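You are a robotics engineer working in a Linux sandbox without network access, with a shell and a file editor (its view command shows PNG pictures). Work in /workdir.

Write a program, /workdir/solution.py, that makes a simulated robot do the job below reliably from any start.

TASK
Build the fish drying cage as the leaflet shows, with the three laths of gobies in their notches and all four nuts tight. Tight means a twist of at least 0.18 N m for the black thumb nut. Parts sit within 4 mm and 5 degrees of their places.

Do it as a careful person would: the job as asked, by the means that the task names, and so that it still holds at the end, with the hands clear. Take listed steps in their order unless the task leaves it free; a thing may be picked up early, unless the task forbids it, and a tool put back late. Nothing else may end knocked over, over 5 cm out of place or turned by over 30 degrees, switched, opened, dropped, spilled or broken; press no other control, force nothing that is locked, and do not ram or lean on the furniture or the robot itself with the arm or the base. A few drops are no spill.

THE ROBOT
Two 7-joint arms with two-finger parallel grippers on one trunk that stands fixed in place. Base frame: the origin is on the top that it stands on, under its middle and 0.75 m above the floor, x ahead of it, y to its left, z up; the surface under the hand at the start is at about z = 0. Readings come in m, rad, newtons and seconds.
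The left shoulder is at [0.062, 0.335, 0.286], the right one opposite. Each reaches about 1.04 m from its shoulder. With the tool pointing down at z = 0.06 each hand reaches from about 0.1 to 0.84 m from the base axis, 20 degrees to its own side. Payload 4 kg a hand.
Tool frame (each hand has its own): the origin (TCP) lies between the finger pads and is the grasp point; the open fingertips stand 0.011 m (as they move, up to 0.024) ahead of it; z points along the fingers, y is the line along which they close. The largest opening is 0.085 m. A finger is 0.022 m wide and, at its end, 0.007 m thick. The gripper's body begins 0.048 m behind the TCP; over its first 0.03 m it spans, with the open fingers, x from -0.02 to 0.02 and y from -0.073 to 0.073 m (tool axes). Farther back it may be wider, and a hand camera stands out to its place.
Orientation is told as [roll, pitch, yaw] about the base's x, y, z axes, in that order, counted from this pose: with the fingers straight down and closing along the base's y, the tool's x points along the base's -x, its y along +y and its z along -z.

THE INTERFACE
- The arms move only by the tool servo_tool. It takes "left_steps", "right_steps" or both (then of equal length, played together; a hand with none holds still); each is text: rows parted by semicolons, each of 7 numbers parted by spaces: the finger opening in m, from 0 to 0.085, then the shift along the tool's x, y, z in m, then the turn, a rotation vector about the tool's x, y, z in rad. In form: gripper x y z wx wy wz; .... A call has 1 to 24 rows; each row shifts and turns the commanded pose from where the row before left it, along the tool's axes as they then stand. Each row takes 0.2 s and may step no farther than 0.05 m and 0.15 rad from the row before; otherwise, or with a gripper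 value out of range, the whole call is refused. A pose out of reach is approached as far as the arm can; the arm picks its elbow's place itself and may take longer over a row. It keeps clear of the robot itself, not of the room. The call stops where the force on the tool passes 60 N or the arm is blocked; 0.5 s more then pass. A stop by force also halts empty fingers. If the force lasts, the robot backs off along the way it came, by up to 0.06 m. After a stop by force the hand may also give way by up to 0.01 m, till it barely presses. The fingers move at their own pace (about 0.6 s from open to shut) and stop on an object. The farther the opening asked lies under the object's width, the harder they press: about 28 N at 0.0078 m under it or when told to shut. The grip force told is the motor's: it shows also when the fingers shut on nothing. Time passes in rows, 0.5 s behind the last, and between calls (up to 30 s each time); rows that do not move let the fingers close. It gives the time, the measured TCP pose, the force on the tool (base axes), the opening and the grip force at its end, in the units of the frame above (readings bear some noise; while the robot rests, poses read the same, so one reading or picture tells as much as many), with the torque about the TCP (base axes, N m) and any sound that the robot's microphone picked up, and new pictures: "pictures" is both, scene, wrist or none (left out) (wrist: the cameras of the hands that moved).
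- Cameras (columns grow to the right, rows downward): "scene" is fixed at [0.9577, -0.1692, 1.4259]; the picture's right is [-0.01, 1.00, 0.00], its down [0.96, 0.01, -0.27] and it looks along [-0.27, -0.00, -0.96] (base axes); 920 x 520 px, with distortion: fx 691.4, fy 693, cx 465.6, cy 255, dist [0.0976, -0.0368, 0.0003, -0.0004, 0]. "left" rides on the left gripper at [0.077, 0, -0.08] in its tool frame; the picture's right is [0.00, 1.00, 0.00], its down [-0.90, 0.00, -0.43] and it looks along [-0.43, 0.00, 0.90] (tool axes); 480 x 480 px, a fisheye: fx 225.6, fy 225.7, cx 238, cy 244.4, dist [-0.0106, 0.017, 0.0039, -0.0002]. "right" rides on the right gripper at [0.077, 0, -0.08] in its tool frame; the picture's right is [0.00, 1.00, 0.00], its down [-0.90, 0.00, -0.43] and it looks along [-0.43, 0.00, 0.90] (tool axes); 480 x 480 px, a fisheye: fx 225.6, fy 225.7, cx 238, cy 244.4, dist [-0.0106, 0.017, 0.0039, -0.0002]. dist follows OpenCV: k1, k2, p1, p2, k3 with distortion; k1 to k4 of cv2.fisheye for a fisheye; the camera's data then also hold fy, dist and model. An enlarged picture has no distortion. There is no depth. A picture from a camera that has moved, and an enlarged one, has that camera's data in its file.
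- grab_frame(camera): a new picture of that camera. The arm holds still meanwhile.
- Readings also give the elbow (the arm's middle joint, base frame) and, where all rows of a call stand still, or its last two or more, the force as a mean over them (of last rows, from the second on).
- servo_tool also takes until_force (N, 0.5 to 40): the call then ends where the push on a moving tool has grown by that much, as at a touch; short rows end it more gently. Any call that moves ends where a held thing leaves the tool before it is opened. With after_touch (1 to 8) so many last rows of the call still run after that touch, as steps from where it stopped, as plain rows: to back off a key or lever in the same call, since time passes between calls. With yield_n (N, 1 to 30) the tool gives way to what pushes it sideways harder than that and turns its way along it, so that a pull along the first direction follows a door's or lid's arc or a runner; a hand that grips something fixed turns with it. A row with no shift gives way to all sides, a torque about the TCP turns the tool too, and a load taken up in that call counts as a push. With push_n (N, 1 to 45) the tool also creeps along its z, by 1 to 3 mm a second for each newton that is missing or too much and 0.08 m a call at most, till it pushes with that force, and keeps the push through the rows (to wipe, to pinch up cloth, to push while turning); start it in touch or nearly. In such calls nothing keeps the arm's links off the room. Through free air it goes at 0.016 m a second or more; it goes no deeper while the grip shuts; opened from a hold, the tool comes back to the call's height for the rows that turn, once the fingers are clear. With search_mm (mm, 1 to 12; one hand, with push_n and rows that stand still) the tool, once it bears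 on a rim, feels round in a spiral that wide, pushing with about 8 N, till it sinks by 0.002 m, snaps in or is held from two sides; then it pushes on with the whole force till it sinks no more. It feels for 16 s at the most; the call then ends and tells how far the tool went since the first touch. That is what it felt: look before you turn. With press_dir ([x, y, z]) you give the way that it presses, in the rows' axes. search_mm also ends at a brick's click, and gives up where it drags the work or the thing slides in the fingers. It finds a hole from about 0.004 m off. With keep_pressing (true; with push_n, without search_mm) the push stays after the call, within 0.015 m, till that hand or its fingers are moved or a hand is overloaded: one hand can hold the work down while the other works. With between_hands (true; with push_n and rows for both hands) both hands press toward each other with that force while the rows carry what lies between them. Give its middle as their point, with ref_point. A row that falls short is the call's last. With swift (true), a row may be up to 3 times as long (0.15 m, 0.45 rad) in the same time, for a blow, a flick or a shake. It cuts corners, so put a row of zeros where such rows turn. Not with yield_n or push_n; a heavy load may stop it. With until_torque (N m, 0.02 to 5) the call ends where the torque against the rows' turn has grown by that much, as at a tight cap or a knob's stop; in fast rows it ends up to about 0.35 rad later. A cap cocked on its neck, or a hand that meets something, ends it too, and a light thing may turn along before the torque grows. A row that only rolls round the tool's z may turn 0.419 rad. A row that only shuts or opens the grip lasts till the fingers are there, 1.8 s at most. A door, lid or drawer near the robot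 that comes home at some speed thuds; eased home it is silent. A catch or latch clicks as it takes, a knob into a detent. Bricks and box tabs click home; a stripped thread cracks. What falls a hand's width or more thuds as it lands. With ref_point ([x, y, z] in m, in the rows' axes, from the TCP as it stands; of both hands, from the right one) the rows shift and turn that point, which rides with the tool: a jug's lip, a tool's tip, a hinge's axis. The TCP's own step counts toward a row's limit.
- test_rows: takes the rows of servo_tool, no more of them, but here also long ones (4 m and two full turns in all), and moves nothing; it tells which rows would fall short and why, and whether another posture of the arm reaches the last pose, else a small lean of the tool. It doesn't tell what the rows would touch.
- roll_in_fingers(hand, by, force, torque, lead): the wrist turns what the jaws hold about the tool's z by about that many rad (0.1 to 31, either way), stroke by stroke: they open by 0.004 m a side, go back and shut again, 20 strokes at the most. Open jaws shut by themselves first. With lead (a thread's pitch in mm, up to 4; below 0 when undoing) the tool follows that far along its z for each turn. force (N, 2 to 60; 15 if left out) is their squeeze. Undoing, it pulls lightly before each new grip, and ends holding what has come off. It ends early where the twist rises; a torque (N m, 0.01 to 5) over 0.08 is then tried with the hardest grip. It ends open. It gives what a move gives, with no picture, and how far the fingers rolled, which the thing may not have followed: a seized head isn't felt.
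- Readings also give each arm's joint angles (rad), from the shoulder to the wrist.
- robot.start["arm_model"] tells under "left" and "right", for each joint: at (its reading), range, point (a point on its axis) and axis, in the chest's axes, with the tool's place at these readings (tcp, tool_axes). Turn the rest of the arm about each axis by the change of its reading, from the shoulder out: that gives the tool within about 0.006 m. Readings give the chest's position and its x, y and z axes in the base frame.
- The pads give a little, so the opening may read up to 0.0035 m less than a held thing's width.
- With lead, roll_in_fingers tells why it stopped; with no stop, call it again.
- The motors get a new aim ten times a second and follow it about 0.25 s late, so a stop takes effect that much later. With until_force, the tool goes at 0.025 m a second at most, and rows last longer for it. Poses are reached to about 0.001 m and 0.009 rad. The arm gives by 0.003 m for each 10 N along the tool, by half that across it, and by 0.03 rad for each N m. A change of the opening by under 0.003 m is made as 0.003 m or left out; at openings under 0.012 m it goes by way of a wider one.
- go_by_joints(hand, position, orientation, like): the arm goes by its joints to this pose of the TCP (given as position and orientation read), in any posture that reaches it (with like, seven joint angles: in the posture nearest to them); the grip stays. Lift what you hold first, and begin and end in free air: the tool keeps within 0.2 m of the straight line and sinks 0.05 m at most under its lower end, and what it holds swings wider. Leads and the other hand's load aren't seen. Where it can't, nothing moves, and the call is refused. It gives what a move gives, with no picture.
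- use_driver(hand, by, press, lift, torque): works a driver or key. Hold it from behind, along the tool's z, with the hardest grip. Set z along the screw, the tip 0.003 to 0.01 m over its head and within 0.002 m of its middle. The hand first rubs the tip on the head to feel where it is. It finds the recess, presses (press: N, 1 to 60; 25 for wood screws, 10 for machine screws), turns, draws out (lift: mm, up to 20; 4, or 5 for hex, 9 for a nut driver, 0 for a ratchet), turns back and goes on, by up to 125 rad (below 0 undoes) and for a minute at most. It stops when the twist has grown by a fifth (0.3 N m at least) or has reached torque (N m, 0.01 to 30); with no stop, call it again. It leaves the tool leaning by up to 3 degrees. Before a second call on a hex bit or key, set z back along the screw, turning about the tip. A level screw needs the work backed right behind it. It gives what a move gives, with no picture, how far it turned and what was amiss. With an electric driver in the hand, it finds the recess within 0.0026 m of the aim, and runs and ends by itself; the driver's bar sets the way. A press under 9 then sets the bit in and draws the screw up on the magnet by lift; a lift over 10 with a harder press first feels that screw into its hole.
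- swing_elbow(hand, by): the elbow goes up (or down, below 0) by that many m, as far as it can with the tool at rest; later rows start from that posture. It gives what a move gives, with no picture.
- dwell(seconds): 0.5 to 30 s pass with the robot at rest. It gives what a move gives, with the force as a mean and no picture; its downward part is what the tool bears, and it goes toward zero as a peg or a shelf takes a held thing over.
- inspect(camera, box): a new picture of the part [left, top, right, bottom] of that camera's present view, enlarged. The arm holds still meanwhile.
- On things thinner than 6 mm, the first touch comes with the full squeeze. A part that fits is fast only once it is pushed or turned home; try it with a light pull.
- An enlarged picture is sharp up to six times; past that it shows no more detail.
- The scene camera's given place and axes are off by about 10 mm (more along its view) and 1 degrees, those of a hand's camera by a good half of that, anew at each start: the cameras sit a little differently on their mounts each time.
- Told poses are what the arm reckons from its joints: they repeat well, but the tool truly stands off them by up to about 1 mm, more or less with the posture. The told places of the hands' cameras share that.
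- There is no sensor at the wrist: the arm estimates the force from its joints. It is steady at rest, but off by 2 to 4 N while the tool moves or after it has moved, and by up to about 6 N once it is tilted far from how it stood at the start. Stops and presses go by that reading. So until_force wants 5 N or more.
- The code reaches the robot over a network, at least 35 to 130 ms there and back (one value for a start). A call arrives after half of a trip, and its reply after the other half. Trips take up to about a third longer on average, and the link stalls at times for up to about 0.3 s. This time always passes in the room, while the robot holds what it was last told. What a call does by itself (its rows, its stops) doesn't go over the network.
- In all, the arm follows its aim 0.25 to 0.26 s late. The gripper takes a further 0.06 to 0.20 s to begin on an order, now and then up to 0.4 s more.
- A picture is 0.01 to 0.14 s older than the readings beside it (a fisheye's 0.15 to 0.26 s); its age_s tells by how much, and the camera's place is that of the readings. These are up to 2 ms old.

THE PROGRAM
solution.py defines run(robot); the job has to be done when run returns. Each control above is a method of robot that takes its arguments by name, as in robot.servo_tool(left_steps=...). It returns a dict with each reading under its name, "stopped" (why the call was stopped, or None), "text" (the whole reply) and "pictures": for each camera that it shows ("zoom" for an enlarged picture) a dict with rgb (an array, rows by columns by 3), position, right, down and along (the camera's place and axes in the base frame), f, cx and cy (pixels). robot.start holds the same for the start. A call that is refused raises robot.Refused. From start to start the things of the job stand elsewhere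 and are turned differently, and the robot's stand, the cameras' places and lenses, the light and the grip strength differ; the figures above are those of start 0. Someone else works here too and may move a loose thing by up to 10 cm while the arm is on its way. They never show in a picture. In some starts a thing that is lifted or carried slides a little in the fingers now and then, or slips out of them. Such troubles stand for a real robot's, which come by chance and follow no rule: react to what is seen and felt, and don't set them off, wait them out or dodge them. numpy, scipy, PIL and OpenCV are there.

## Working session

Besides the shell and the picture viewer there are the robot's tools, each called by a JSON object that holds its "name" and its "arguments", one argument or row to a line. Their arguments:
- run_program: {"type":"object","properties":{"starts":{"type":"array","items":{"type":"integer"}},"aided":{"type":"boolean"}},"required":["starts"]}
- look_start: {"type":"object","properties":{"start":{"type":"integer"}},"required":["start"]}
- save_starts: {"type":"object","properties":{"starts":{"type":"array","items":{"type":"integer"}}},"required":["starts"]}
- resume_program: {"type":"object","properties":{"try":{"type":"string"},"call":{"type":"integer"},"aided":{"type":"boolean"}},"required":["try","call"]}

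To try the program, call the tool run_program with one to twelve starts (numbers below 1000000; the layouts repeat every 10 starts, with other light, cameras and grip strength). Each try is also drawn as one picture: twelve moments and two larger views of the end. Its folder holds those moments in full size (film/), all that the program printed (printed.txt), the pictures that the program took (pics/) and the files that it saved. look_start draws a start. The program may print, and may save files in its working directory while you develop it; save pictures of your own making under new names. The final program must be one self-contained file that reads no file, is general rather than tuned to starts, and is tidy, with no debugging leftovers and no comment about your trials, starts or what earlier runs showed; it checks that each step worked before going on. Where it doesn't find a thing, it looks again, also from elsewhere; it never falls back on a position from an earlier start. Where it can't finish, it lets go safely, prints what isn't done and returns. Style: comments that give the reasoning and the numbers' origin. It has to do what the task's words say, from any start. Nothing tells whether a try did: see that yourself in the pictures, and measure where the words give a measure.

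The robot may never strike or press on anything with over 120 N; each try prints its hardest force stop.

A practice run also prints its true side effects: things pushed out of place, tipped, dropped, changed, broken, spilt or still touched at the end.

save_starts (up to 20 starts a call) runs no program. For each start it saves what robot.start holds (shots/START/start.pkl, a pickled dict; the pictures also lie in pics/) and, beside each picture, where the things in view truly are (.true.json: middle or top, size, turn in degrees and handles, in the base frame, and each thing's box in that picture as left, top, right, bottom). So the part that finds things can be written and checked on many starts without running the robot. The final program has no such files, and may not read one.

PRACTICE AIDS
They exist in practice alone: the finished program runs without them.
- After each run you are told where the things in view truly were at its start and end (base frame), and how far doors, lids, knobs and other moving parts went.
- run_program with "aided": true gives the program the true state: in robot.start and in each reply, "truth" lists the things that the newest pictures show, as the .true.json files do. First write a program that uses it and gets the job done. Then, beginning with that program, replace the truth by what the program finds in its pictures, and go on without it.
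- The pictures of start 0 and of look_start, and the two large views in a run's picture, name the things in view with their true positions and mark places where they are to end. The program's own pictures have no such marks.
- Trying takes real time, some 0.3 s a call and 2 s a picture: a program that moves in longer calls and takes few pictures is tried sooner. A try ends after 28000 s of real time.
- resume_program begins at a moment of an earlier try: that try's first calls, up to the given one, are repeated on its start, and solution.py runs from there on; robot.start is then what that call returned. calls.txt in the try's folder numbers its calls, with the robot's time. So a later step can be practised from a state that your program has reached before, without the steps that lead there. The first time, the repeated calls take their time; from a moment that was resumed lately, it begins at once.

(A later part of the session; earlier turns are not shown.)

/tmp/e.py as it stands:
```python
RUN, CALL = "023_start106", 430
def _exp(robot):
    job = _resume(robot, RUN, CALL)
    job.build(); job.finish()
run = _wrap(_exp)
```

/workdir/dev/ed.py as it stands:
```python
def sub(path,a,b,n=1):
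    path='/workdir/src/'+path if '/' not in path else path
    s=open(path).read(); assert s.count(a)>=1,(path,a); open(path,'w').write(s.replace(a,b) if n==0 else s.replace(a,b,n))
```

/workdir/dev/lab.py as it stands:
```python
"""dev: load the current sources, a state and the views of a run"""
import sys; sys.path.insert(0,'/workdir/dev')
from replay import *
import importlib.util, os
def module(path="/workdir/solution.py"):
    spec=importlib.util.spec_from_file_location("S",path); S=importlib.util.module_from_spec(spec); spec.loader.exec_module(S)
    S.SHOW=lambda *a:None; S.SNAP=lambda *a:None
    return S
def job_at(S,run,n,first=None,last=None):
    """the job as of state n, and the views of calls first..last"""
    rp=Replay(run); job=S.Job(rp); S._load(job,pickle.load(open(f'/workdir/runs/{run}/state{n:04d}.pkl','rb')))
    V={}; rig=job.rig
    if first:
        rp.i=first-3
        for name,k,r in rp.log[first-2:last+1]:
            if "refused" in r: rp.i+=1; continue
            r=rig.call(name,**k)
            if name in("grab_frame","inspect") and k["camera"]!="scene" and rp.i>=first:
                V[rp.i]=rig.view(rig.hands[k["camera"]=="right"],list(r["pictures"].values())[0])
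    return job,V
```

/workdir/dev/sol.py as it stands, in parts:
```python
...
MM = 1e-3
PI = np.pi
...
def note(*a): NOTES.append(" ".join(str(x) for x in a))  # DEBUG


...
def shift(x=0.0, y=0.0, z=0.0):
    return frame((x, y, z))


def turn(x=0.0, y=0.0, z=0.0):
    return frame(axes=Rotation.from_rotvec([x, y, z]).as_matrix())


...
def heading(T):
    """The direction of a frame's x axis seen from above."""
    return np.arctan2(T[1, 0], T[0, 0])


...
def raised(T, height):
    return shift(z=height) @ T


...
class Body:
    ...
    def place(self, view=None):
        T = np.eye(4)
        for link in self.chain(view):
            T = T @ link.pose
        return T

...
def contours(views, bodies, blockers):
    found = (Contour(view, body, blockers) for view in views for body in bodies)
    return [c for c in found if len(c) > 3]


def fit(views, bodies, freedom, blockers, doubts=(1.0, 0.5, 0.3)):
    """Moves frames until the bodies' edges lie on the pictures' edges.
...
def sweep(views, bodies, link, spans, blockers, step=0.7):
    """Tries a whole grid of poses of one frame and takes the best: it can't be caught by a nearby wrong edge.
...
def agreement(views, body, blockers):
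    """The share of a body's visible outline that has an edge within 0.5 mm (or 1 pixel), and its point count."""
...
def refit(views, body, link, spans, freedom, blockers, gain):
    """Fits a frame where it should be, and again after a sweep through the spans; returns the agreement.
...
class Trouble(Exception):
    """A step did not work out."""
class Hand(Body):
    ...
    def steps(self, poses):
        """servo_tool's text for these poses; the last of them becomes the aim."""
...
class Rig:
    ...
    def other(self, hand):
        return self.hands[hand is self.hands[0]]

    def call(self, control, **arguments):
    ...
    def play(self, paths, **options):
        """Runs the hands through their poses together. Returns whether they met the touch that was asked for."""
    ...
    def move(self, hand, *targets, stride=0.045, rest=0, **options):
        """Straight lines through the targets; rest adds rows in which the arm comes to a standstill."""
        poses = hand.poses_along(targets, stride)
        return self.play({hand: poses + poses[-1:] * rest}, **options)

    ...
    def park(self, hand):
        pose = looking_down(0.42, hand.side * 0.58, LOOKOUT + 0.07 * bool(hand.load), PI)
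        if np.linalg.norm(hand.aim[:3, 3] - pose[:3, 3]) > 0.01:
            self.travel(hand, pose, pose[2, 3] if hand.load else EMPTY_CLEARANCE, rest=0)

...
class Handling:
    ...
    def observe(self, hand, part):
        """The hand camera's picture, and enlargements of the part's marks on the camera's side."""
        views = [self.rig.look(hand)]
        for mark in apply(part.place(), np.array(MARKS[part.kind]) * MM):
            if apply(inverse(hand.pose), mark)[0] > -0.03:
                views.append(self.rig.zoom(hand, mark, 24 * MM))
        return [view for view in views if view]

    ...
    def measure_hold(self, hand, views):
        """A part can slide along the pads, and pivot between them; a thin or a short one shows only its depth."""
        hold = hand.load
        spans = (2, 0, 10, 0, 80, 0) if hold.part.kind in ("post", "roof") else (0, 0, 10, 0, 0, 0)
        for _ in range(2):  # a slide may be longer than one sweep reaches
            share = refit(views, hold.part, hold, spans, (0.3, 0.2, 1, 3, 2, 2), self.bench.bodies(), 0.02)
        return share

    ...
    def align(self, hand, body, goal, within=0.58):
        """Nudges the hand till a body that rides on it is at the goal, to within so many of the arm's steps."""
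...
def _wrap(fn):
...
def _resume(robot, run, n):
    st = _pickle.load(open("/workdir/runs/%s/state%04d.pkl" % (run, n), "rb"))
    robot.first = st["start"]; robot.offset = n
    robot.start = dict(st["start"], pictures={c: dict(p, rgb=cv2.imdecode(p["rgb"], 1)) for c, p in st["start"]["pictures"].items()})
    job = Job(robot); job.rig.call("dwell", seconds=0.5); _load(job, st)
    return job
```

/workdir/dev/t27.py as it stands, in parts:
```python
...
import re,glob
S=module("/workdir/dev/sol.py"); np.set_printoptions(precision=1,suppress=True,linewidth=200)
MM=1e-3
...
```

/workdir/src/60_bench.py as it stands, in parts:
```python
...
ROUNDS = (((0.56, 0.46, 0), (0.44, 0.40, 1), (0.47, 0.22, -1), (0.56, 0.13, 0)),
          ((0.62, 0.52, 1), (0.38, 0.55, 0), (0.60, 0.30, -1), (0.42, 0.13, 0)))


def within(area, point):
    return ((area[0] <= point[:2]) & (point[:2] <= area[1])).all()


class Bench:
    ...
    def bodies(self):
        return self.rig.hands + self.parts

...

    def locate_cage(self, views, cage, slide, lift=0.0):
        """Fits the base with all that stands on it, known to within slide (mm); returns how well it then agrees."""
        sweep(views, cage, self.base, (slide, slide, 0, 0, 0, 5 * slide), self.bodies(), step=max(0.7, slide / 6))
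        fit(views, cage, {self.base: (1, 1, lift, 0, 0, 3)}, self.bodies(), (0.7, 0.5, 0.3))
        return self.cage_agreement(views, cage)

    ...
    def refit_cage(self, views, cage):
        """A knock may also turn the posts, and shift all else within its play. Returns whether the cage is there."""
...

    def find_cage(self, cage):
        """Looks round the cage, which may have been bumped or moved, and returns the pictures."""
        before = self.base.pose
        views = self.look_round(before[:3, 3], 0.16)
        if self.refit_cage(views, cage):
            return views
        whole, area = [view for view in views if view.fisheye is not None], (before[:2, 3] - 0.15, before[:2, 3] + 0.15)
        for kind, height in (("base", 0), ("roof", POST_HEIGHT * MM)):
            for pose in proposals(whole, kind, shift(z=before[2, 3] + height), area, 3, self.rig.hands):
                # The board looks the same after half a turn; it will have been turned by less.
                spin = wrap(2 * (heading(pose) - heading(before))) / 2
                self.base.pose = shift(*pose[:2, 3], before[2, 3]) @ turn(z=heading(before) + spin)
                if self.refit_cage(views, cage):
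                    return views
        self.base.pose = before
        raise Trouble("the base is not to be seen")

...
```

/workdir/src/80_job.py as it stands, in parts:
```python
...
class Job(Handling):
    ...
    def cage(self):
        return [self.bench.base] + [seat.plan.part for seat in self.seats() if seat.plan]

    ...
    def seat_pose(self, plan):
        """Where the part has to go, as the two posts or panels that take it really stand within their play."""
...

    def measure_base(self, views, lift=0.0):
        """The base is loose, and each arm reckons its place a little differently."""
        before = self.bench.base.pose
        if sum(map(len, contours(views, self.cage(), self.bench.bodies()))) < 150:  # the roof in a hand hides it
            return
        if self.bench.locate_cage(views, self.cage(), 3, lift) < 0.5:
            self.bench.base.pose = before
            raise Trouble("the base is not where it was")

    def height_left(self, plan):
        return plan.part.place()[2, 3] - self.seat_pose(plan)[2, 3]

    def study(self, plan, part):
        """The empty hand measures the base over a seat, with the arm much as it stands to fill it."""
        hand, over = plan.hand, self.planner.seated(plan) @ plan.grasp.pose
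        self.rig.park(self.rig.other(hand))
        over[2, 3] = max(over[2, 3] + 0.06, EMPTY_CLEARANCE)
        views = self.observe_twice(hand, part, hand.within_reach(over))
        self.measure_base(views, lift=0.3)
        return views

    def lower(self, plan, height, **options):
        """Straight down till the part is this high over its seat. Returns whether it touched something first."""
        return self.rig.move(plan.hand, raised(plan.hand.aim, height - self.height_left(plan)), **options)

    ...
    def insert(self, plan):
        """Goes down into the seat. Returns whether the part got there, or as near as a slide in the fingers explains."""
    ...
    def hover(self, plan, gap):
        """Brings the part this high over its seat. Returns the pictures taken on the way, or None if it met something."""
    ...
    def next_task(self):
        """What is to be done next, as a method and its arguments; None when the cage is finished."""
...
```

```bash
sleep 420; cat /tmp/o1.txt; cat /tmp/bash_jobs.1000/41265c462a44/stdout | tail -12; cd /workdir; for d in runs/020_*; do echo $(basename $d) $(grep -A7 'pick lath' $d/notes.txt | grep -E 'held share|pick lath' | sed -E 's/.*pick lath (l|r).*/\1/; s/.*share [0-9.]+ \[ *([-0-9.]+).*-> \[ *([-0-9.]+).*/\1>\2/' | tr '\n' ' '); done
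```

```text
_start24 A [-0.4  0.6  0.3] [ 0.5 -0.4 -0.3] [-0.3 -0.5 -0.1] z [27.1 27.  27.4 26.7 26.7] sh [81 88 85 86 82 85]
_start24 B [-0.8  0.5  0.5] [ 1.1 -0.4 -0.3] [ 0.4 -0.5 -0.6] z [27.3 27.4 27.9 27.  27.1] sh [88 90 89 91 88 90]
_start24 C [-0.6  0.6  0.1] [ 0.8 -0.5 -0.2] [-0.1 -0.5 -0.4] z [27.3 27.4 27.9 26.9 27.1] sh [87 90 86 91 87 90]
_start28 A [-0.5 -0.2 -0.6] [ 0.1 -0.5 -0.8] [-1.8  0.5  1.2] z [28.  28.1 27.5 27.2 27.3] sh [79 83 78 82 71 82]
_start28 B [-0.8 -1.1 -0.5] [-0.1 -0.4 -0.4] [-1.6  0.2  1.6] z [27.8 28.2 27.6 27.2 27.5] sh [86 89 88 91 80 89]
_start28 C [-0.6 -0.5 -0.7] [-0.1 -0.6 -0.5] [-1.9  0.2  1. ] z [27.8 28.2 27.6 27.2 27.6] sh [83 89 84 91 77 88]
_start31 A [ 0.1  0.3 -0.4] [ 0.3  0.  -0.4] [-0.2 -0.1 -0.5] z [27.5 27.7 26.7 26.7 26.9] sh [82 84 81 85 79 80]
_start31 B [-0.7 -0.6 -0.7] [-0.2 -0.6 -0.3] [-0.6 -0.8 -0.5] z [27.8 27.9 27.1 27.  27.2] sh [85 89 85 90 85 91]
_start31 C [-0.2  0.  -0.3] [ 0.  -0.1 -0.3] [-0.3 -0.1 -0.6] z [27.8 27.9 27.  27.  27.2] sh [82 89 83 90 83 91]
_start81 A [ 1.3 -0.5 -0.4] [ 2.3 -0.6 -0.3] [ 0.8 -0.5 -0.4] z [27.9 28.  27.7 27.7 27.7] sh [81 86 74 80 78 86]
_start81 B [ 1.1 -1.1 -0.7] [ 2.1 -1.2 -0.4] [ 0.6 -1.  -0.4] z [28.  28.3 27.7 27.4 27.4] sh [85 90 86 91 86 91]
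_start81 C [ 1.4 -0.5 -0.6] [ 2.3 -0.6 -0.3] [ 0.8 -0.5 -0.5] z [28.  28.3 27.6 27.5 27.4] sh [84 89 82 91 83 90]
_start24 A [-0.4  0.6  0.3] [ 0.5 -0.4 -0.3] [-0.3 -0.5 -0.1] z [27.1 27.  27.4 26.7 26.7] sh [81 88 85 86 82 85]
_start24 B [-0.8  0.5  0.5] [ 1.1 -0.4 -0.3] [ 0.4 -0.5 -0.6] z [27.3 27.4 27.9 27.  27.1] sh [88 90 89 91 88 90]
_start24 C [-0.6  0.6  0.1] [ 0.8 -0.5 -0.2] [-0.1 -0.5 -0.4] z [27.3 27.4 27.9 26.9 27.1] sh [87 90 86 91 87 90]
_start28 A [-0.5 -0.2 -0.6] [ 0.1 -0.5 -0.8] [-1.8  0.5  1.2] z [28.  28.1 27.5 27.2 27.3] sh [79 83 78 82 71 82]
_start28 B [-0.8 -1.1 -0.5] [-0.1 -0.4 -0.4] [-1.6  0.2  1.6] z [27.8 28.2 27.6 27.2 27.5] sh [86 89 88 91 80 89]
_start28 C [-0.6 -0.5 -0.7] [-0.1 -0.6 -0.5] [-1.9  0.2  1. ] z [27.8 28.2 27.6 27.2 27.6] sh [83 89 84 91 77 88]
_start31 A [ 0.1  0.3 -0.4] [ 0.3  0.  -0.4] [-0.2 -0.1 -0.5] z [27.5 27.7 26.7 26.7 26.9] sh [82 84 81 85 79 80]
_start31 B [-0.7 -0.6 -0.7] [-0.2 -0.6 -0.3] [-0.6 -0.8 -0.5] z [27.8 27.9 27.1 27.  27.2] sh [85 89 85 90 85 91]
_start31 C [-0.2  0.  -0.3] [ 0.  -0.1 -0.3] [-0.3 -0.1 -0.6] z [27.8 27.9 27.  27.  27.2] sh [82 89 83 90 83 91]
020_start24 l 1.>-0.5 r -0.7>-0.6 r 0.2>-0.3
020_start28 l 0.3>0.2 l -0.5>-0.5 r -0.1>-0.3
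020_start31 l 0.7>-0.4 l 0.>-0.7 l -0.9>-0.3
020_start32 l 1.>0.2 l -0.7>0.1 l -0.6>0.3
020_start40 l -0.5>-0.1 r 0.>-0.5 l 0.3>-1.1 r 0.1>-0.3
020_start49 l 0.>-0.6 r -0.3>-0.7 l 0.7>-0.7
020_start52 l -0.9>-0.4 l 0.5>-0.5 l 0.9>-0.2
020_start63 l 0.4>-0.3 r 0.3>-0.3 l 0.3>-0.5
020_start64 l 0.1>-0.3 r 1.>-0.5 l 1.>-0.9
020_start81 l -1.3>0.2 l -1.4>-0.2 l -0.2>0.3
020_start90 l -0.6>-0.2 r -1.>-1. l -0.8>-0.4 l -0.7>-0.6
020_start99 l 0.3>-0.3 r -0.3>-0.5 r 0.2>-0.9
```

```bash
pkill -f t27.py; cd /workdir; for d in runs/020_* runs/023_*; do echo $(basename $d) $(grep -E 'sunk|since the first touch' $d/notes.txt | sed -E 's/.*sunk (-?[0-9]+\.[0-9]).*/\1/; s/.*since the first touch: (\[.*\]).*/feel\1/' | tr '\n' ' ') "| off" $(grep 'placed nut' $d/notes.txt | head -4 | sed -E 's/.*\[ *([-0-9.]+) +([-0-9.]+).*/\1,\2/' | tr '\n' ' '); done
```

```text
020_start24 | off 0.1,0.3 -0.6,-0.1 -0.4,-0.4 -0.3,0.1
020_start28 | off 0.3,-1.1 0.2,-0.9 0.2,-0.7 0.7,-0.9
020_start31 | off -0.6,0.2 0.6,0.7 -0.6,0.8 -0.1,1.
020_start32 | off 0.3,-0.2 -0.2,0.2 0.1,-0.1 0.,0.2
020_start40 | off -0.1,0.2 -0.4,0.3 -0.,-0.2 0.1,-0.2
020_start49 | off -0.3,0.2 -0.3,-0.3 -0.4,-0.4 -0.2,-0.1
020_start52 | off 0.1,-0.3 -0.4,0.2 -0.1,-0.1 -0.4,0.1
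020_start63 | off 0.3,-0.7 -0.6,-0.5 0.1,-0.9 -0.1,-0.5
020_start64 | off -0.,0.1 -0.3,0.1 0.3,0.8 -0.5,0.2
020_start81 | off 0.1,0.1 0.6,0.3 0.,0.1 0.3,0.6
020_start90 | off 0.8,-0.5 0.5,-0.5 0.4,-0.5 0.7,-0.1
020_start99 | off 0.4,0.3 0.4,0.4 0.2,0.1
023_start100 -8.6 | off 0.1,-0.2
023_start101 -7.9 -3.1 feel[-0.0059, -0.005, -0.001] -9.0 -8.2 -7.8 | off 0.1,-0. -0.2,-1. -0.4,0. 0.3,-0.1
023_start102 | off
023_start103 | off
023_start104 | off
023_start105 | off
023_start106 | off
023_start108 | off
023_start109 | off
023_start110 | off
023_start111 | off
023_start115 | off
```

```bash
cd /workdir; grep -A14 "pick nut" runs/020_start28/notes.txt | grep -v -E "refit|miss|there" | cut -c1-170 | head -20; for d in runs/020_*; do echo $(basename $d) $(awk '/pick nut/{n=1} n&&/peck/{printf "%s ", $0}' $d/notes.txt | sed -E 's/#[0-9]+ +peck (T|F)[a-z]+ \[ *([-0-9.]+) +([-0-9.]+) +([-0-9.]+)[^#]*/\1(\2,\3,\4) /g'); done; grep -B12 -A8 "since the first touch" runs/023_start101/notes.txt | grep -v refit | cut -c1-200
```

```text
#662 pick nut right share 0.84 moved [-0.3 -0.4  0.6  0.1  0.1 -0. ] [ 669.1 -280.     7.7]
   opening 28.1 43.8 [-1.4  0.1  3.5]
#669    held share 0.81 [ 0.8  0.  -0.7  0.   4.8  0. ] -> [ 0.8  0.1 -0.8  0.3  4.8 -0. ]
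#673 far share 0.86 [ 0.9  0.  -0.9  0.8  4.5 -0. ] [ 0.6 -0.8  1. ]
   base 0.77 [ 471.9 -174.1   28.7] 1573
   base 0.82 [ 471.8 -174.    28.7] 1576
   call 680 servo_tool STOP stopped in row 10 (right hand): touch | t: 853.1
#680    peck True [  1.4  -0.4  -0.6   2.8 -11.2  -3.1] [-0.7  0.8  0.2]
--
#746 pick nut right share 0.87 moved [-0.4 -0.8  0.4  0.2  0.1  0. ] [ 669.1 -210.1    7.7]
   opening 28.1 43.8 [-1.3  1.6  2.7]
#755    held share 0.82 [ 0.2  0.   0.7  0.  -0.2  0. ] -> [ 0.  -0.1  0.6  0.1 -0.2  0. ]
#759 far share 0.85 [ 0.1 -0.1  0.4 -0.2 -0.3  0. ] [-1.  -0.9  0.7]
   base 0.76 [ 472.9 -175.1   28.7] 1571
   base 0.72 [ 472.9 -175.    28.7] 1571
#766    peck False [ 0.  -1.  -8.2 -2.9 -4.2  3.2] [ 0.4 -0.7  2.8]
--
#786 pick nut right share 0.86 moved [-0.6 -0.4  1.1  0.1  0.1 -0. ] [ 669.  -140.     7.8]
   opening 28.1 43.9 [-2.3  0.3  2.1]
#793    held share 0.80 [ 0.1  0.   0.   0.  -0.2  0. ] -> [ 0.3  0.   0.   0.3 -0.2  0. ]
020_start24 T(-0.3,0.4,-3.1) T(-0.2,0.3,-2.5) T(0.7,-0.5,-1.3) F(-0.5,1.4,-7.3) F(-1.2,0.4,-7.4) T(-0.7,0.2,-8.3) T(-0.8,-0.2,-2.7) T(-0.2,0.4,-2.4) T(0.5,-0.3,-1.6) T(-0.9,1.,-1.7) T(-0.6,-0.9,-2.8) T(0.3,1.7,-0.9) F(-0.9,-0.4,-9.1)
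020_start28 T(1.4,-0.4,-0.6) T(0.7,-1.1,-2.4) T(0.9,-0.7,-2.1) T(-0.5,-0.3,-2.) F(0.3,-1.5,-8.) F(0.,-1.,-8.2) T(0.5,-0.9,-3.) F(-0.1,-1.,-7.5) T(0.3,0.2,-1.5) T(1.5,-0.8,-1.7) T(2.4,0.1,-1.2) T(0.2,-1.5,-2.2) F(0.2,-1.9,-8.1)
020_start31 T(-0.2,-0.9,-2.2) T(0.4,-0.5,-1.7) T(1.1,1.4,-1.) F(-1.3,-0.9,-7.4) F(0.2,0.,-7.7) T(-0.6,0.3,-2.4) T(-0.5,-0.4,-2.1) T(-0.,0.5,-2.3) F(-1.,0.6,-8.1) F(-0.3,-0.3,-8.)
020_start32 F(0.1,0.5,-8.3) F(0.4,-0.2,-7.9) T(0.4,0.1,-3.6) T(0.4,0.1,-3.7) F(-0.1,0.3,-7.6)
020_start40 F(-0.2,-0.4,-8.5) F(-0.4,-0.1,-8.1) F(-0.5,-0.1,-8.2) T(0.3,0.1,-2.9) F(-0.3,-0.5,-9.1)
020_start49 T(-0.2,-0.9,-2.7) T(-0.5,-0.6,-3.2) T(1.2,-1.9,-1.5) T(-0.4,1.,-2.6) T(-0.7,-0.9,-2.7) T(1.5,0.7,-1.6) F(-1.,-0.3,-8.1) T(-0.3,-0.3,-2.2) T(-0.5,-0.1,-2.6) T(1.6,-0.2,-1.) F(-1.4,-0.2,-7.8) T(0.1,0.3,-1.4) T(0.4,-0.7,-1.9) T(1.3,-0.1,-0.5) T(-1.,0.6,-1.9) T(0.1,-0.8,-1.5) T(0.1,0.6,-1.3) T(-1.,-0.6,-2.5) T(2.2,-0.,-0.4) T(-0.2,2.4,-0.7) F(-2.1,-0.2,-8.7) F(-1.,-0.8,-8.)
020_start52 T(1.,0.5,-6.7) T(-0.1,0.5,-2.5) F(0.,0.,-8.) T(0.2,-0.5,-3.2) T(0.4,-1.,-2.8) T(1.9,-1.3,-1.9) F(-0.2,0.1,-7.9) T(0.5,-0.6,-5.2) T(0.3,0.1,-3.) T(1.9,-0.4,-1.1) T(-0.4,0.8,-1.9) T(0.9,-1.,-2.1) T(0.9,1.5,-1.4) F(-0.4,-0.3,-7.2)
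020_start63 T(-0.2,-0.5,-2.3) T(-0.5,0.3,-2.) T(0.,-0.2,-2.1) T(-1.3,-0.2,-2.2) F(-0.6,-1.5,-9.1) F(-0.9,-0.2,-7.7) T(-0.2,0.1,-1.8) F(-0.2,-0.1,-7.7) T(-0.8,-0.8,-2.9) T(-0.7,-0.4,-2.4) T(0.1,-0.,-1.5) F(-1.3,-0.3,-7.7)
020_start64 T(-0.1,-1.,-1.6) T(-0.2,-0.3,-1.8) T(1.,-0.5,-0.9) T(-0.8,-0.4,-2.4) T(0.3,-2.7,-1.2) T(0.3,0.8,-2.) F(-0.4,-0.,-7.3) T(-0.5,0.1,-3.2) F(-0.6,-0.1,-8.) T(-0.7,0.6,-2.4) T(-0.4,0.5,-2.1) T(1.4,-1.3,-1.2) T(-0.4,1.2,-1.7) T(-1.2,-1.,-2.2) T(-0.2,0.6,-1.6) F(-1.8,0.2,-9.) T(-0.2,0.1,-2.4) T(-0.5,0.,-3.1) T(1.8,0.3,-1.2) F(-1.3,0.2,-8.1)
020_start81 F(0.9,0.7,-8.8) F(0.7,-0.4,-7.4) F(-0.1,-0.1,-9.1) F(1.1,0.1,-7.6)
020_start90 F(-0.1,-0.5,-8.7) F(0.3,-0.3,-8.7) F(0.2,-0.4,-8.7) F(0.4,-0.1,-7.7)
020_start99 F(-0.1,-0.,-9.) F(0.6,0.,-8.6) T(0.2,0.3,-4.2) T(0.3,-0.8,-2.4) T(0.6,0.4,-1.8) F(-1.1,-0.,-7.8)
#906 far share 0.85 [-0.1  0.   0.  -0.3 -2.2 -0. ] [ 1.5  0.2 -0.2]
   base 0.76 [471.5  25.9  28.3] 1573
   base 0.76 [471.3  25.5  28.3] 1575
   miss [-1.   1.2  0.4  2.5 -1.2 -5. ]
   miss [-0.5  0.9  0.4  2.8 -1.2 -4.9]
   miss [-0.4 -0.5  0.2  2.7 -1.4 -5.1]
   miss [-0.5 -0.6  0.2  2.4 -1.4  4.1]
   call 917 servo_tool STOP stopped in row 10 (left hand): touch | t: 1211.8
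#917    peck True [ 0.4 -0.5 -3.3  1.9 -0.9  2.5] [ 2.6 -1.   2. ]
   sunk -3.1325752920112886
   call 920 servo_tool STOP None | t: 1226.9 / the left tool went since the first touch: [-0.0059, -0.005, -0.001]
   sunk -9.06166583121197
== state 925 t 1231.0 inspect
   base 0.59 [467.1  21.5  28.1] 1574
#931    placed nut share 0.86 [-0.2 -1.   6.4 -0.  -0.  -0. ]
== state 931 t 1235.4 fill
```

```bash
cd /workdir && cat > /tmp/ed4.py <<'EOF'
import sys; sys.path.insert(0,'/workdir/dev')
from ed import sub
s=open('/workdir/src/60_bench.py').read()
a=s.index('    def locate_cage('); b=s.index('    def find_cage(')
s=s[:a]+'''    def locate_cage(self, views, cage, slide, give=0):
        """Fits the base with all that stands on it, known to within slide (mm); returns how well it then agrees.

        Each part that goes in nudges the others, so with pictures from several places they may give, too.
        """
        sweep(views, cage, self.base, (slide, slide, 0, 0, 0, 5 * slide), self.bodies(), step=max(0.7, slide / 6))
        fit(views, cage, {self.base: (1, 1, 0, 0, 0, 3)}, self.bodies(), (0.7, 0.5, 0.3))
        for post in cage if give > 1 else ():
            if post.kind == "post":
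                refit(views, post, post, (0, 0, 0, 0, 0, 200), (0.5, 0.5, 0, 2, 2, 50), self.bodies(), 0.02)
        if give:
            freedom = {part: give * np.array(PLAY.get(part.kind, PLAY["panel"])) for part in cage}
            fit(views, cage, {**freedom, self.base: (1, 1, 0.3, 0, 0, 3)}, self.bodies(), (1.0, 0.7, 0.5, 0.3)[give < 2:])
        shares, counts = np.array([agreement(views, body, self.bodies()) for body in cage]).T
        note("   base %.2f" % (shares @ counts / max(counts.sum(), 1)), self.base.pose[:3, 3] * 1e3, round(heading(self.base.pose) * 1e3))  # DEBUG
        return shares @ counts / max(counts.sum(), 1)

    def try_cage(self, views, cage, slide, give, least):
        """Locates the cage, or leaves all as it was booked if less than that share of it agrees."""
        before = [part.pose for part in cage]
        if self.locate_cage(views, cage, slide, give) > least:
            return True
        for part, pose in zip(cage, before):
            part.pose = pose
        return False

'''+s[b:]
s=s.replace('self.refit_cage(views, cage)','self.try_cage(views, cage, 8, 2, 0.55)')
s=s.replace('''

def within(''','''# How far the parts in the cage may shift from one look to the next (mm and mrad): about half of their play.
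PLAY = {"post": (0.3, 0.3, 0, 1, 1, 20), "panel": (0.5, 0.5, 0, 3, 0, 3), "lath": (0.7, 0.5, 0, 5, 0, 3),
        "roof": (0.7, 0.7, 0, 0, 0, 4), "nut": (0.2, 0.2, 0, 0, 0, 0)}


def within(''',1)
s=s.replace('0.13, 0)))\n\n# How far','0.13, 0)))\n# How far')
open('/workdir/src/60_bench.py','w').write(s)
sub('80_job.py','''    def measure_base(self, views, lift=0.0):
        """The base is loose, and each arm reckons its place a little differently."""
        before = self.bench.base.pose
        if sum(map(len, contours(views, self.cage(), self.bench.bodies()))) < 150:  # the roof in a hand hides it
            return
        if self.bench.locate_cage(views, self.cage(), 3, lift) < 0.5:
            self.bench.base.pose = before
            raise Trouble("the base is not where it was")
''','''    def measure_base(self, views, give=0):
        """The base is loose, and each arm reckons its place a little differently."""
        if sum(map(len, contours(views, self.cage(), self.bench.bodies()))) < 150:  # the roof in a hand hides it
            return
        if not self.bench.try_cage(views, self.cage(), 3, give, 0.5):
            raise Trouble("the base is not where it was")
''')
sub('80_job.py','self.measure_base(views, lift=0.3)','self.measure_base(views, give=1)')
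EOF
python3 /tmp/ed4.py; sed -n 1,22p src/60_bench.py; sed -n 853,858p runs/032_start106/calls.txt; cat > dev/exp_nut2.py <<'EOF'
def _exp(robot):
    job = _resume(robot, RUN, CALL); rig, bench = job.rig, job.bench
    def put(plan):
        hand, part, seat = plan.hand, plan.part, plan.seat
        rig.park(rig.other(hand)); gap = seat.entry + 9 * MM
        views = job.hover(plan, gap)
        def sunk(): return (job.height_left(plan) - seat.entry) * 1e3
        for k, (r, a, how) in enumerate(TRIALS):
            bench.locate_cage(views, job.cage(), 8); job.measure_base(views); b0 = bench.base.pose
            job.align(hand, part, shift(r * np.cos(a) * MM, r * np.sin(a) * MM, gap) @ job.seat_pose(plan)); over = hand.aim
            t = job.lower(plan, seat.entry - 8 * MM, stride=0.002, rest=2, until_force=6)
            out = [how, r, (part.place() - job.seat_pose(plan))[:2, 3] * 1e3, "%.1f" % sunk()]
            if sunk() > -5:
                t0 = robot.t; A = hand.aim
                if how[0] == "roll":
                    rig.call("servo_tool", **{hand.name + "_steps": hand.steps([A @ turn(z=z) for z in (0, 0, -0.3, -0.6, -0.3, 0, -0.3, -0.6, -0.3, 0, 0)])}, push_n=how[1])
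                elif how[0] == "feel":
                    rig.call("servo_tool", **{hand.name + "_steps": hand.steps([A] * 2)}, push_n=how[1], search_mm=how[2])
                elif how[0] == "ring":
                    rig.call("servo_tool", **{hand.name + "_steps": hand.steps([A] + [shift(q * np.cos(z) * MM, q * np.sin(z) * MM) @ A for q in how[2] for z in np.arange(8) * PI / 4] + [A])}, push_n=how[1])
                hand.aim = hand.pose
                out += ["-> %.1f" % sunk(), (part.place() - job.seat_pose(plan))[:2, 3] * 1e3, hand.force, "%.1fs" % (robot.t - t0)]
            rig.move(hand, raised(hand.aim, 0.016), stride=0.004, until_force=25); rig.move(hand, over, rest=2)
            views = job.observe(hand, part); job.measure_hold(hand, views); bench.locate_cage(views, job.cage(), 8)
            print(*out, "base", (bench.base.pose - b0)[:2, 3] * 1e3)
        raise SystemError("done")
    job.put = put
    t = job.next_task(); t[0](*t[1:])
run = _wrap(_exp)
EOF
(echo 'RUN, CALL = "032_start106", 855; TRIALS = [(r, 2.4*i+j, how) for j, how in enumerate([("roll",8),("roll",14),("ring",6,(1.2,2.2)),("feel",8,2.5)]) for i, r in enumerate((1,1,1.5,1.5,2))]'; cat dev/exp_nut2.py) > /tmp/e.py; ./build.sh /tmp/e.py
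```

```text
# ---------------------------------------------------------------- what stands where

KIT = {"base": 1, "roof": 1, "long panel": 2, "lath": 3, "short panel": 2, "post": 4, "nut": 4}  # largest first
WORK_AREA = ((0.25, -0.72), (0.82, 0.72))  # all that the two hands can reach with the fingers down
SAFE_AREA = ((0.34, -0.6), (0.67, 0.6))  # clear of the leaflet, and 50 mm from the table's far edge
# The leaflet leans on its easel between the robot and the mat's left half: how far ahead it reaches how high (mm).
EASEL = (220, 280), (320, 140)
MAT = 8 * MM  # the kit's mat above the table; the base's measured height corrects it
# Where a hand looks from (x, y to its own side, quarter turns). Turning the camera between pictures lets
# its tilt on the mount be told from the parts' places. The second round is for what the first one misses.
ROUNDS = (((0.56, 0.46, 0), (0.44, 0.40, 1), (0.47, 0.22, -1), (0.56, 0.13, 0)),
          ((0.62, 0.52, 1), (0.38, 0.55, 0), (0.60, 0.30, -1), (0.42, 0.13, 0)))
# How far the parts in the cage may shift from one look to the next (mm and mrad): about half of their play.
PLAY = {"post": (0.3, 0.3, 0, 1, 1, 20), "panel": (0.5, 0.5, 0, 3, 0, 3), "lath": (0.7, 0.5, 0, 5, 0, 3),
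        "roof": (0.7, 0.7, 0, 0, 0, 4), "nut": (0.2, 0.2, 0, 0, 0, 0)}


def within(area, point):
    return ((area[0] <= point[:2]) & (point[:2] <= area[1])).all()

853 1136.2 s grab_frame
854 1136.3 s inspect
855 1136.5 s inspect
856 1145.6 s servo_tool
857 1145.7 s grab_frame
858 1145.8 s inspect
2515 solution.py
```

{"name": "resume_program", "arguments": {
  "try": "032_start106",
  "call": 855,
  "aided": true
}}

```text
start 106: the program ran to its end; ended at 1144 s after 8 calls; force stops 0; side effects: cage leaflet is still touched; picture: runs/033_start106/film.png
truly, at the start (base frame, m): grooved post middle [0.608, -0.08, 0.076], turned 90.0 degrees; grooved post middle [0.608, -0.01, 0.076], turned 180.0 degrees; grooved post middle [0.608, 0.06, 0.076], turned 90.0 degrees; grooved post middle [0.608, 0.13, 0.076], turned 180.0 degrees; long gauze panel middle [0.424, -0.265, 0.074], turned 90.0 degrees; long gauze panel middle [0.499, -0.265, 0.074], turned 90.0 degrees; short gauze panel middle [0.572, -0.245, 0.075], turned 90.0 degrees; short gauze panel middle [0.647, -0.245, 0.075], turned 90.0 degrees; lath of gobies middle [0.675, 0.31, 0.07], turned 180.0 degrees; lath of gobies middle [0.63, 0.31, 0.07], turned 180.0 degrees; lath of gobies middle [0.585, 0.31, 0.07], turned 180.0 degrees; cage roof middle [0.46, 0.31, 0.025], turned 90.0 degrees; black thumb nut middle [0.67, -0.08, 0.016], turned 90.0 degrees; black thumb nut middle [0.67, -0.01, 0.016], turned 90.0 degrees; black thumb nut middle [0.67, 0.06, 0.016], turned 90.0 degrees; black thumb nut middle [0.67, 0.13, 0.016], turned 90.0 degrees
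truly, at the end (base frame, m): grooved post middle [0.537, -0.076, 0.096], turned 90.0 degrees; grooved post middle [0.408, 0.124, 0.096], turned -87.0 degrees; grooved post middle [0.408, -0.075, 0.096], turned -2.0 degrees; grooved post middle [0.537, 0.125, 0.096], turned 176.0 degrees; long gauze panel middle [0.408, 0.025, 0.095], turned 90.0 degrees; long gauze panel middle [0.537, 0.024, 0.095], turned 90.0 degrees; short gauze panel middle [0.473, 0.125, 0.095], turned 0.0 degrees; short gauze panel middle [0.473, -0.076, 0.095], turned 0.0 degrees; lath of gobies middle [0.675, 0.311, 0.07], turned -180.0 degrees; lath of gobies middle [0.473, 0.079, 0.107], turned -90.0 degrees; lath of gobies middle [0.472, 0.023, 0.107], turned -90.0 degrees; cage roof middle [0.462, 0.31, 0.025], turned 91.0 degrees; black thumb nut middle [0.67, -0.08, 0.016], turned 90.0 degrees; black thumb nut middle [0.67, -0.01, 0.016], turned 90.0 degrees; black thumb nut middle [0.67, 0.06, 0.016], turned 90.0 degrees; black thumb nut middle [0.67, 0.13, 0.016], turned 90.0 degrees
<run_path>.Trouble: a pose is out of reach
real s 13 cpu 1 {'dwell': 1, 'servo_tool': 8, 'swing_elbow': 2, 'grab_frame': 1} calls 9
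```

```bash
cat /workdir/runs/033_start106/printed.txt | cut -c1-200
```

```text
<run_path>.Trouble: a pose is out of reach
real s 13 cpu 1 {'dwell': 1, 'servo_tool': 8, 'swing_elbow': 2, 'grab_frame': 1} calls 9
```

```bash
cd /workdir; grep -B3 "pick nut" runs/020_start49/notes.txt | grep state | head -2; head -3 runs/021_start49/notes.txt | cut -c1-200; cat runs/021_start49/printed.txt | cut -c1-180 | head -30
```

```text
== state 614 t 769.6 fill
== state 727 t 1077.2 fill
#7 pick nut right share 0.87 moved [-0.4 -0.4  0.2 -0.1  0.3 -0. ] [ 669.6 -279.7    7.7]
   miss [-1.2 -0.4 -0.4 -0.2  2.1  3.2]
   there 0.74 61
(1.5, 0) h -1.2 -> -9.6 [-3.1 -0.2 -8.4] [ 1.2 -0.4  2.9] 808.9 stopped in row 2 (right hand): it sank and bears again, or is held from two sides; the commanded pose is now the mea
    hold [ 0.8  0.1  0.4  0.1 -5.4  0. ] base [ 472.9 -174.    28.6] 1576 off [-0.8  0.2 -9.4  1.6 -1.6 -3.3]
    lifted, caught: True
tight True
(0, 2) h -1.1 -> -9.3 [-1.5 -2.9 -8.2] [-2.2 -0.2  2.2] 1036.1 stopped in row 2 (right hand): it sank and bears again, or is held from two sides; the commanded pose is now the meas
    hold [ 0.4  0.1  0.1  0.5  1.8 -0. ] base [ 471.  -173.4   28.6] 1570 off [-1.1  0.1 -9.2 -1.9 -4.5  2.8]
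    lifted, caught: False
(-2, -2) h -9.5 -> -9.7 [-2.6 10.4 -0.2] [ 5.6 -5.4  8.3] 1063.1 None | the right tool went since the first touch: [-0.003, 0.0109, -0.0003]
<run_path>.Trouble: the base is not where it was
real s 568 cpu 15 {'dwell': 1, 'servo_tool': 147, 'grab_frame': 26, 'inspect': 11, 'roll_in_fingers': 369, 'swing_elbow': 1} calls 79
```

```bash
cd /workdir && ls && cat build.sh && wc -l src/*.py && ./build.sh && wc -l solution.py && python3 -c "import ast;ast.parse(open('solution.py').read())" && grep -n "DEBUG" solution.py | head
```

```text
build.sh
dev
pics
runs
shots
solution.py
src
start0
#!/bin/bash
# usage: build.sh [dev/experiment.py]   (no argument: the clean program)
cd /workdir
cat src/*.py > dev/sol.py
if [ -n "$1" ]; then cat src/*.py dev/hook.py "$@" > solution.py; else cat src/*.py | grep -v '# DEBUG$' > solution.py; fi
python3 -c "import ast;ast.parse(open('/workdir/solution.py').read())" && wc -l solution.py
    88 src/10_head.py
   259 src/20_shapes.py
   229 src/30_vision.py
   186 src/40_search.py
   235 src/45_stray.py
   236 src/50_arms.py
   241 src/60_bench.py
   330 src/70_plan.py
   211 src/75_hands.py
   378 src/80_job.py
  2393 total
2343 solution.py
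2343 solution.py
```

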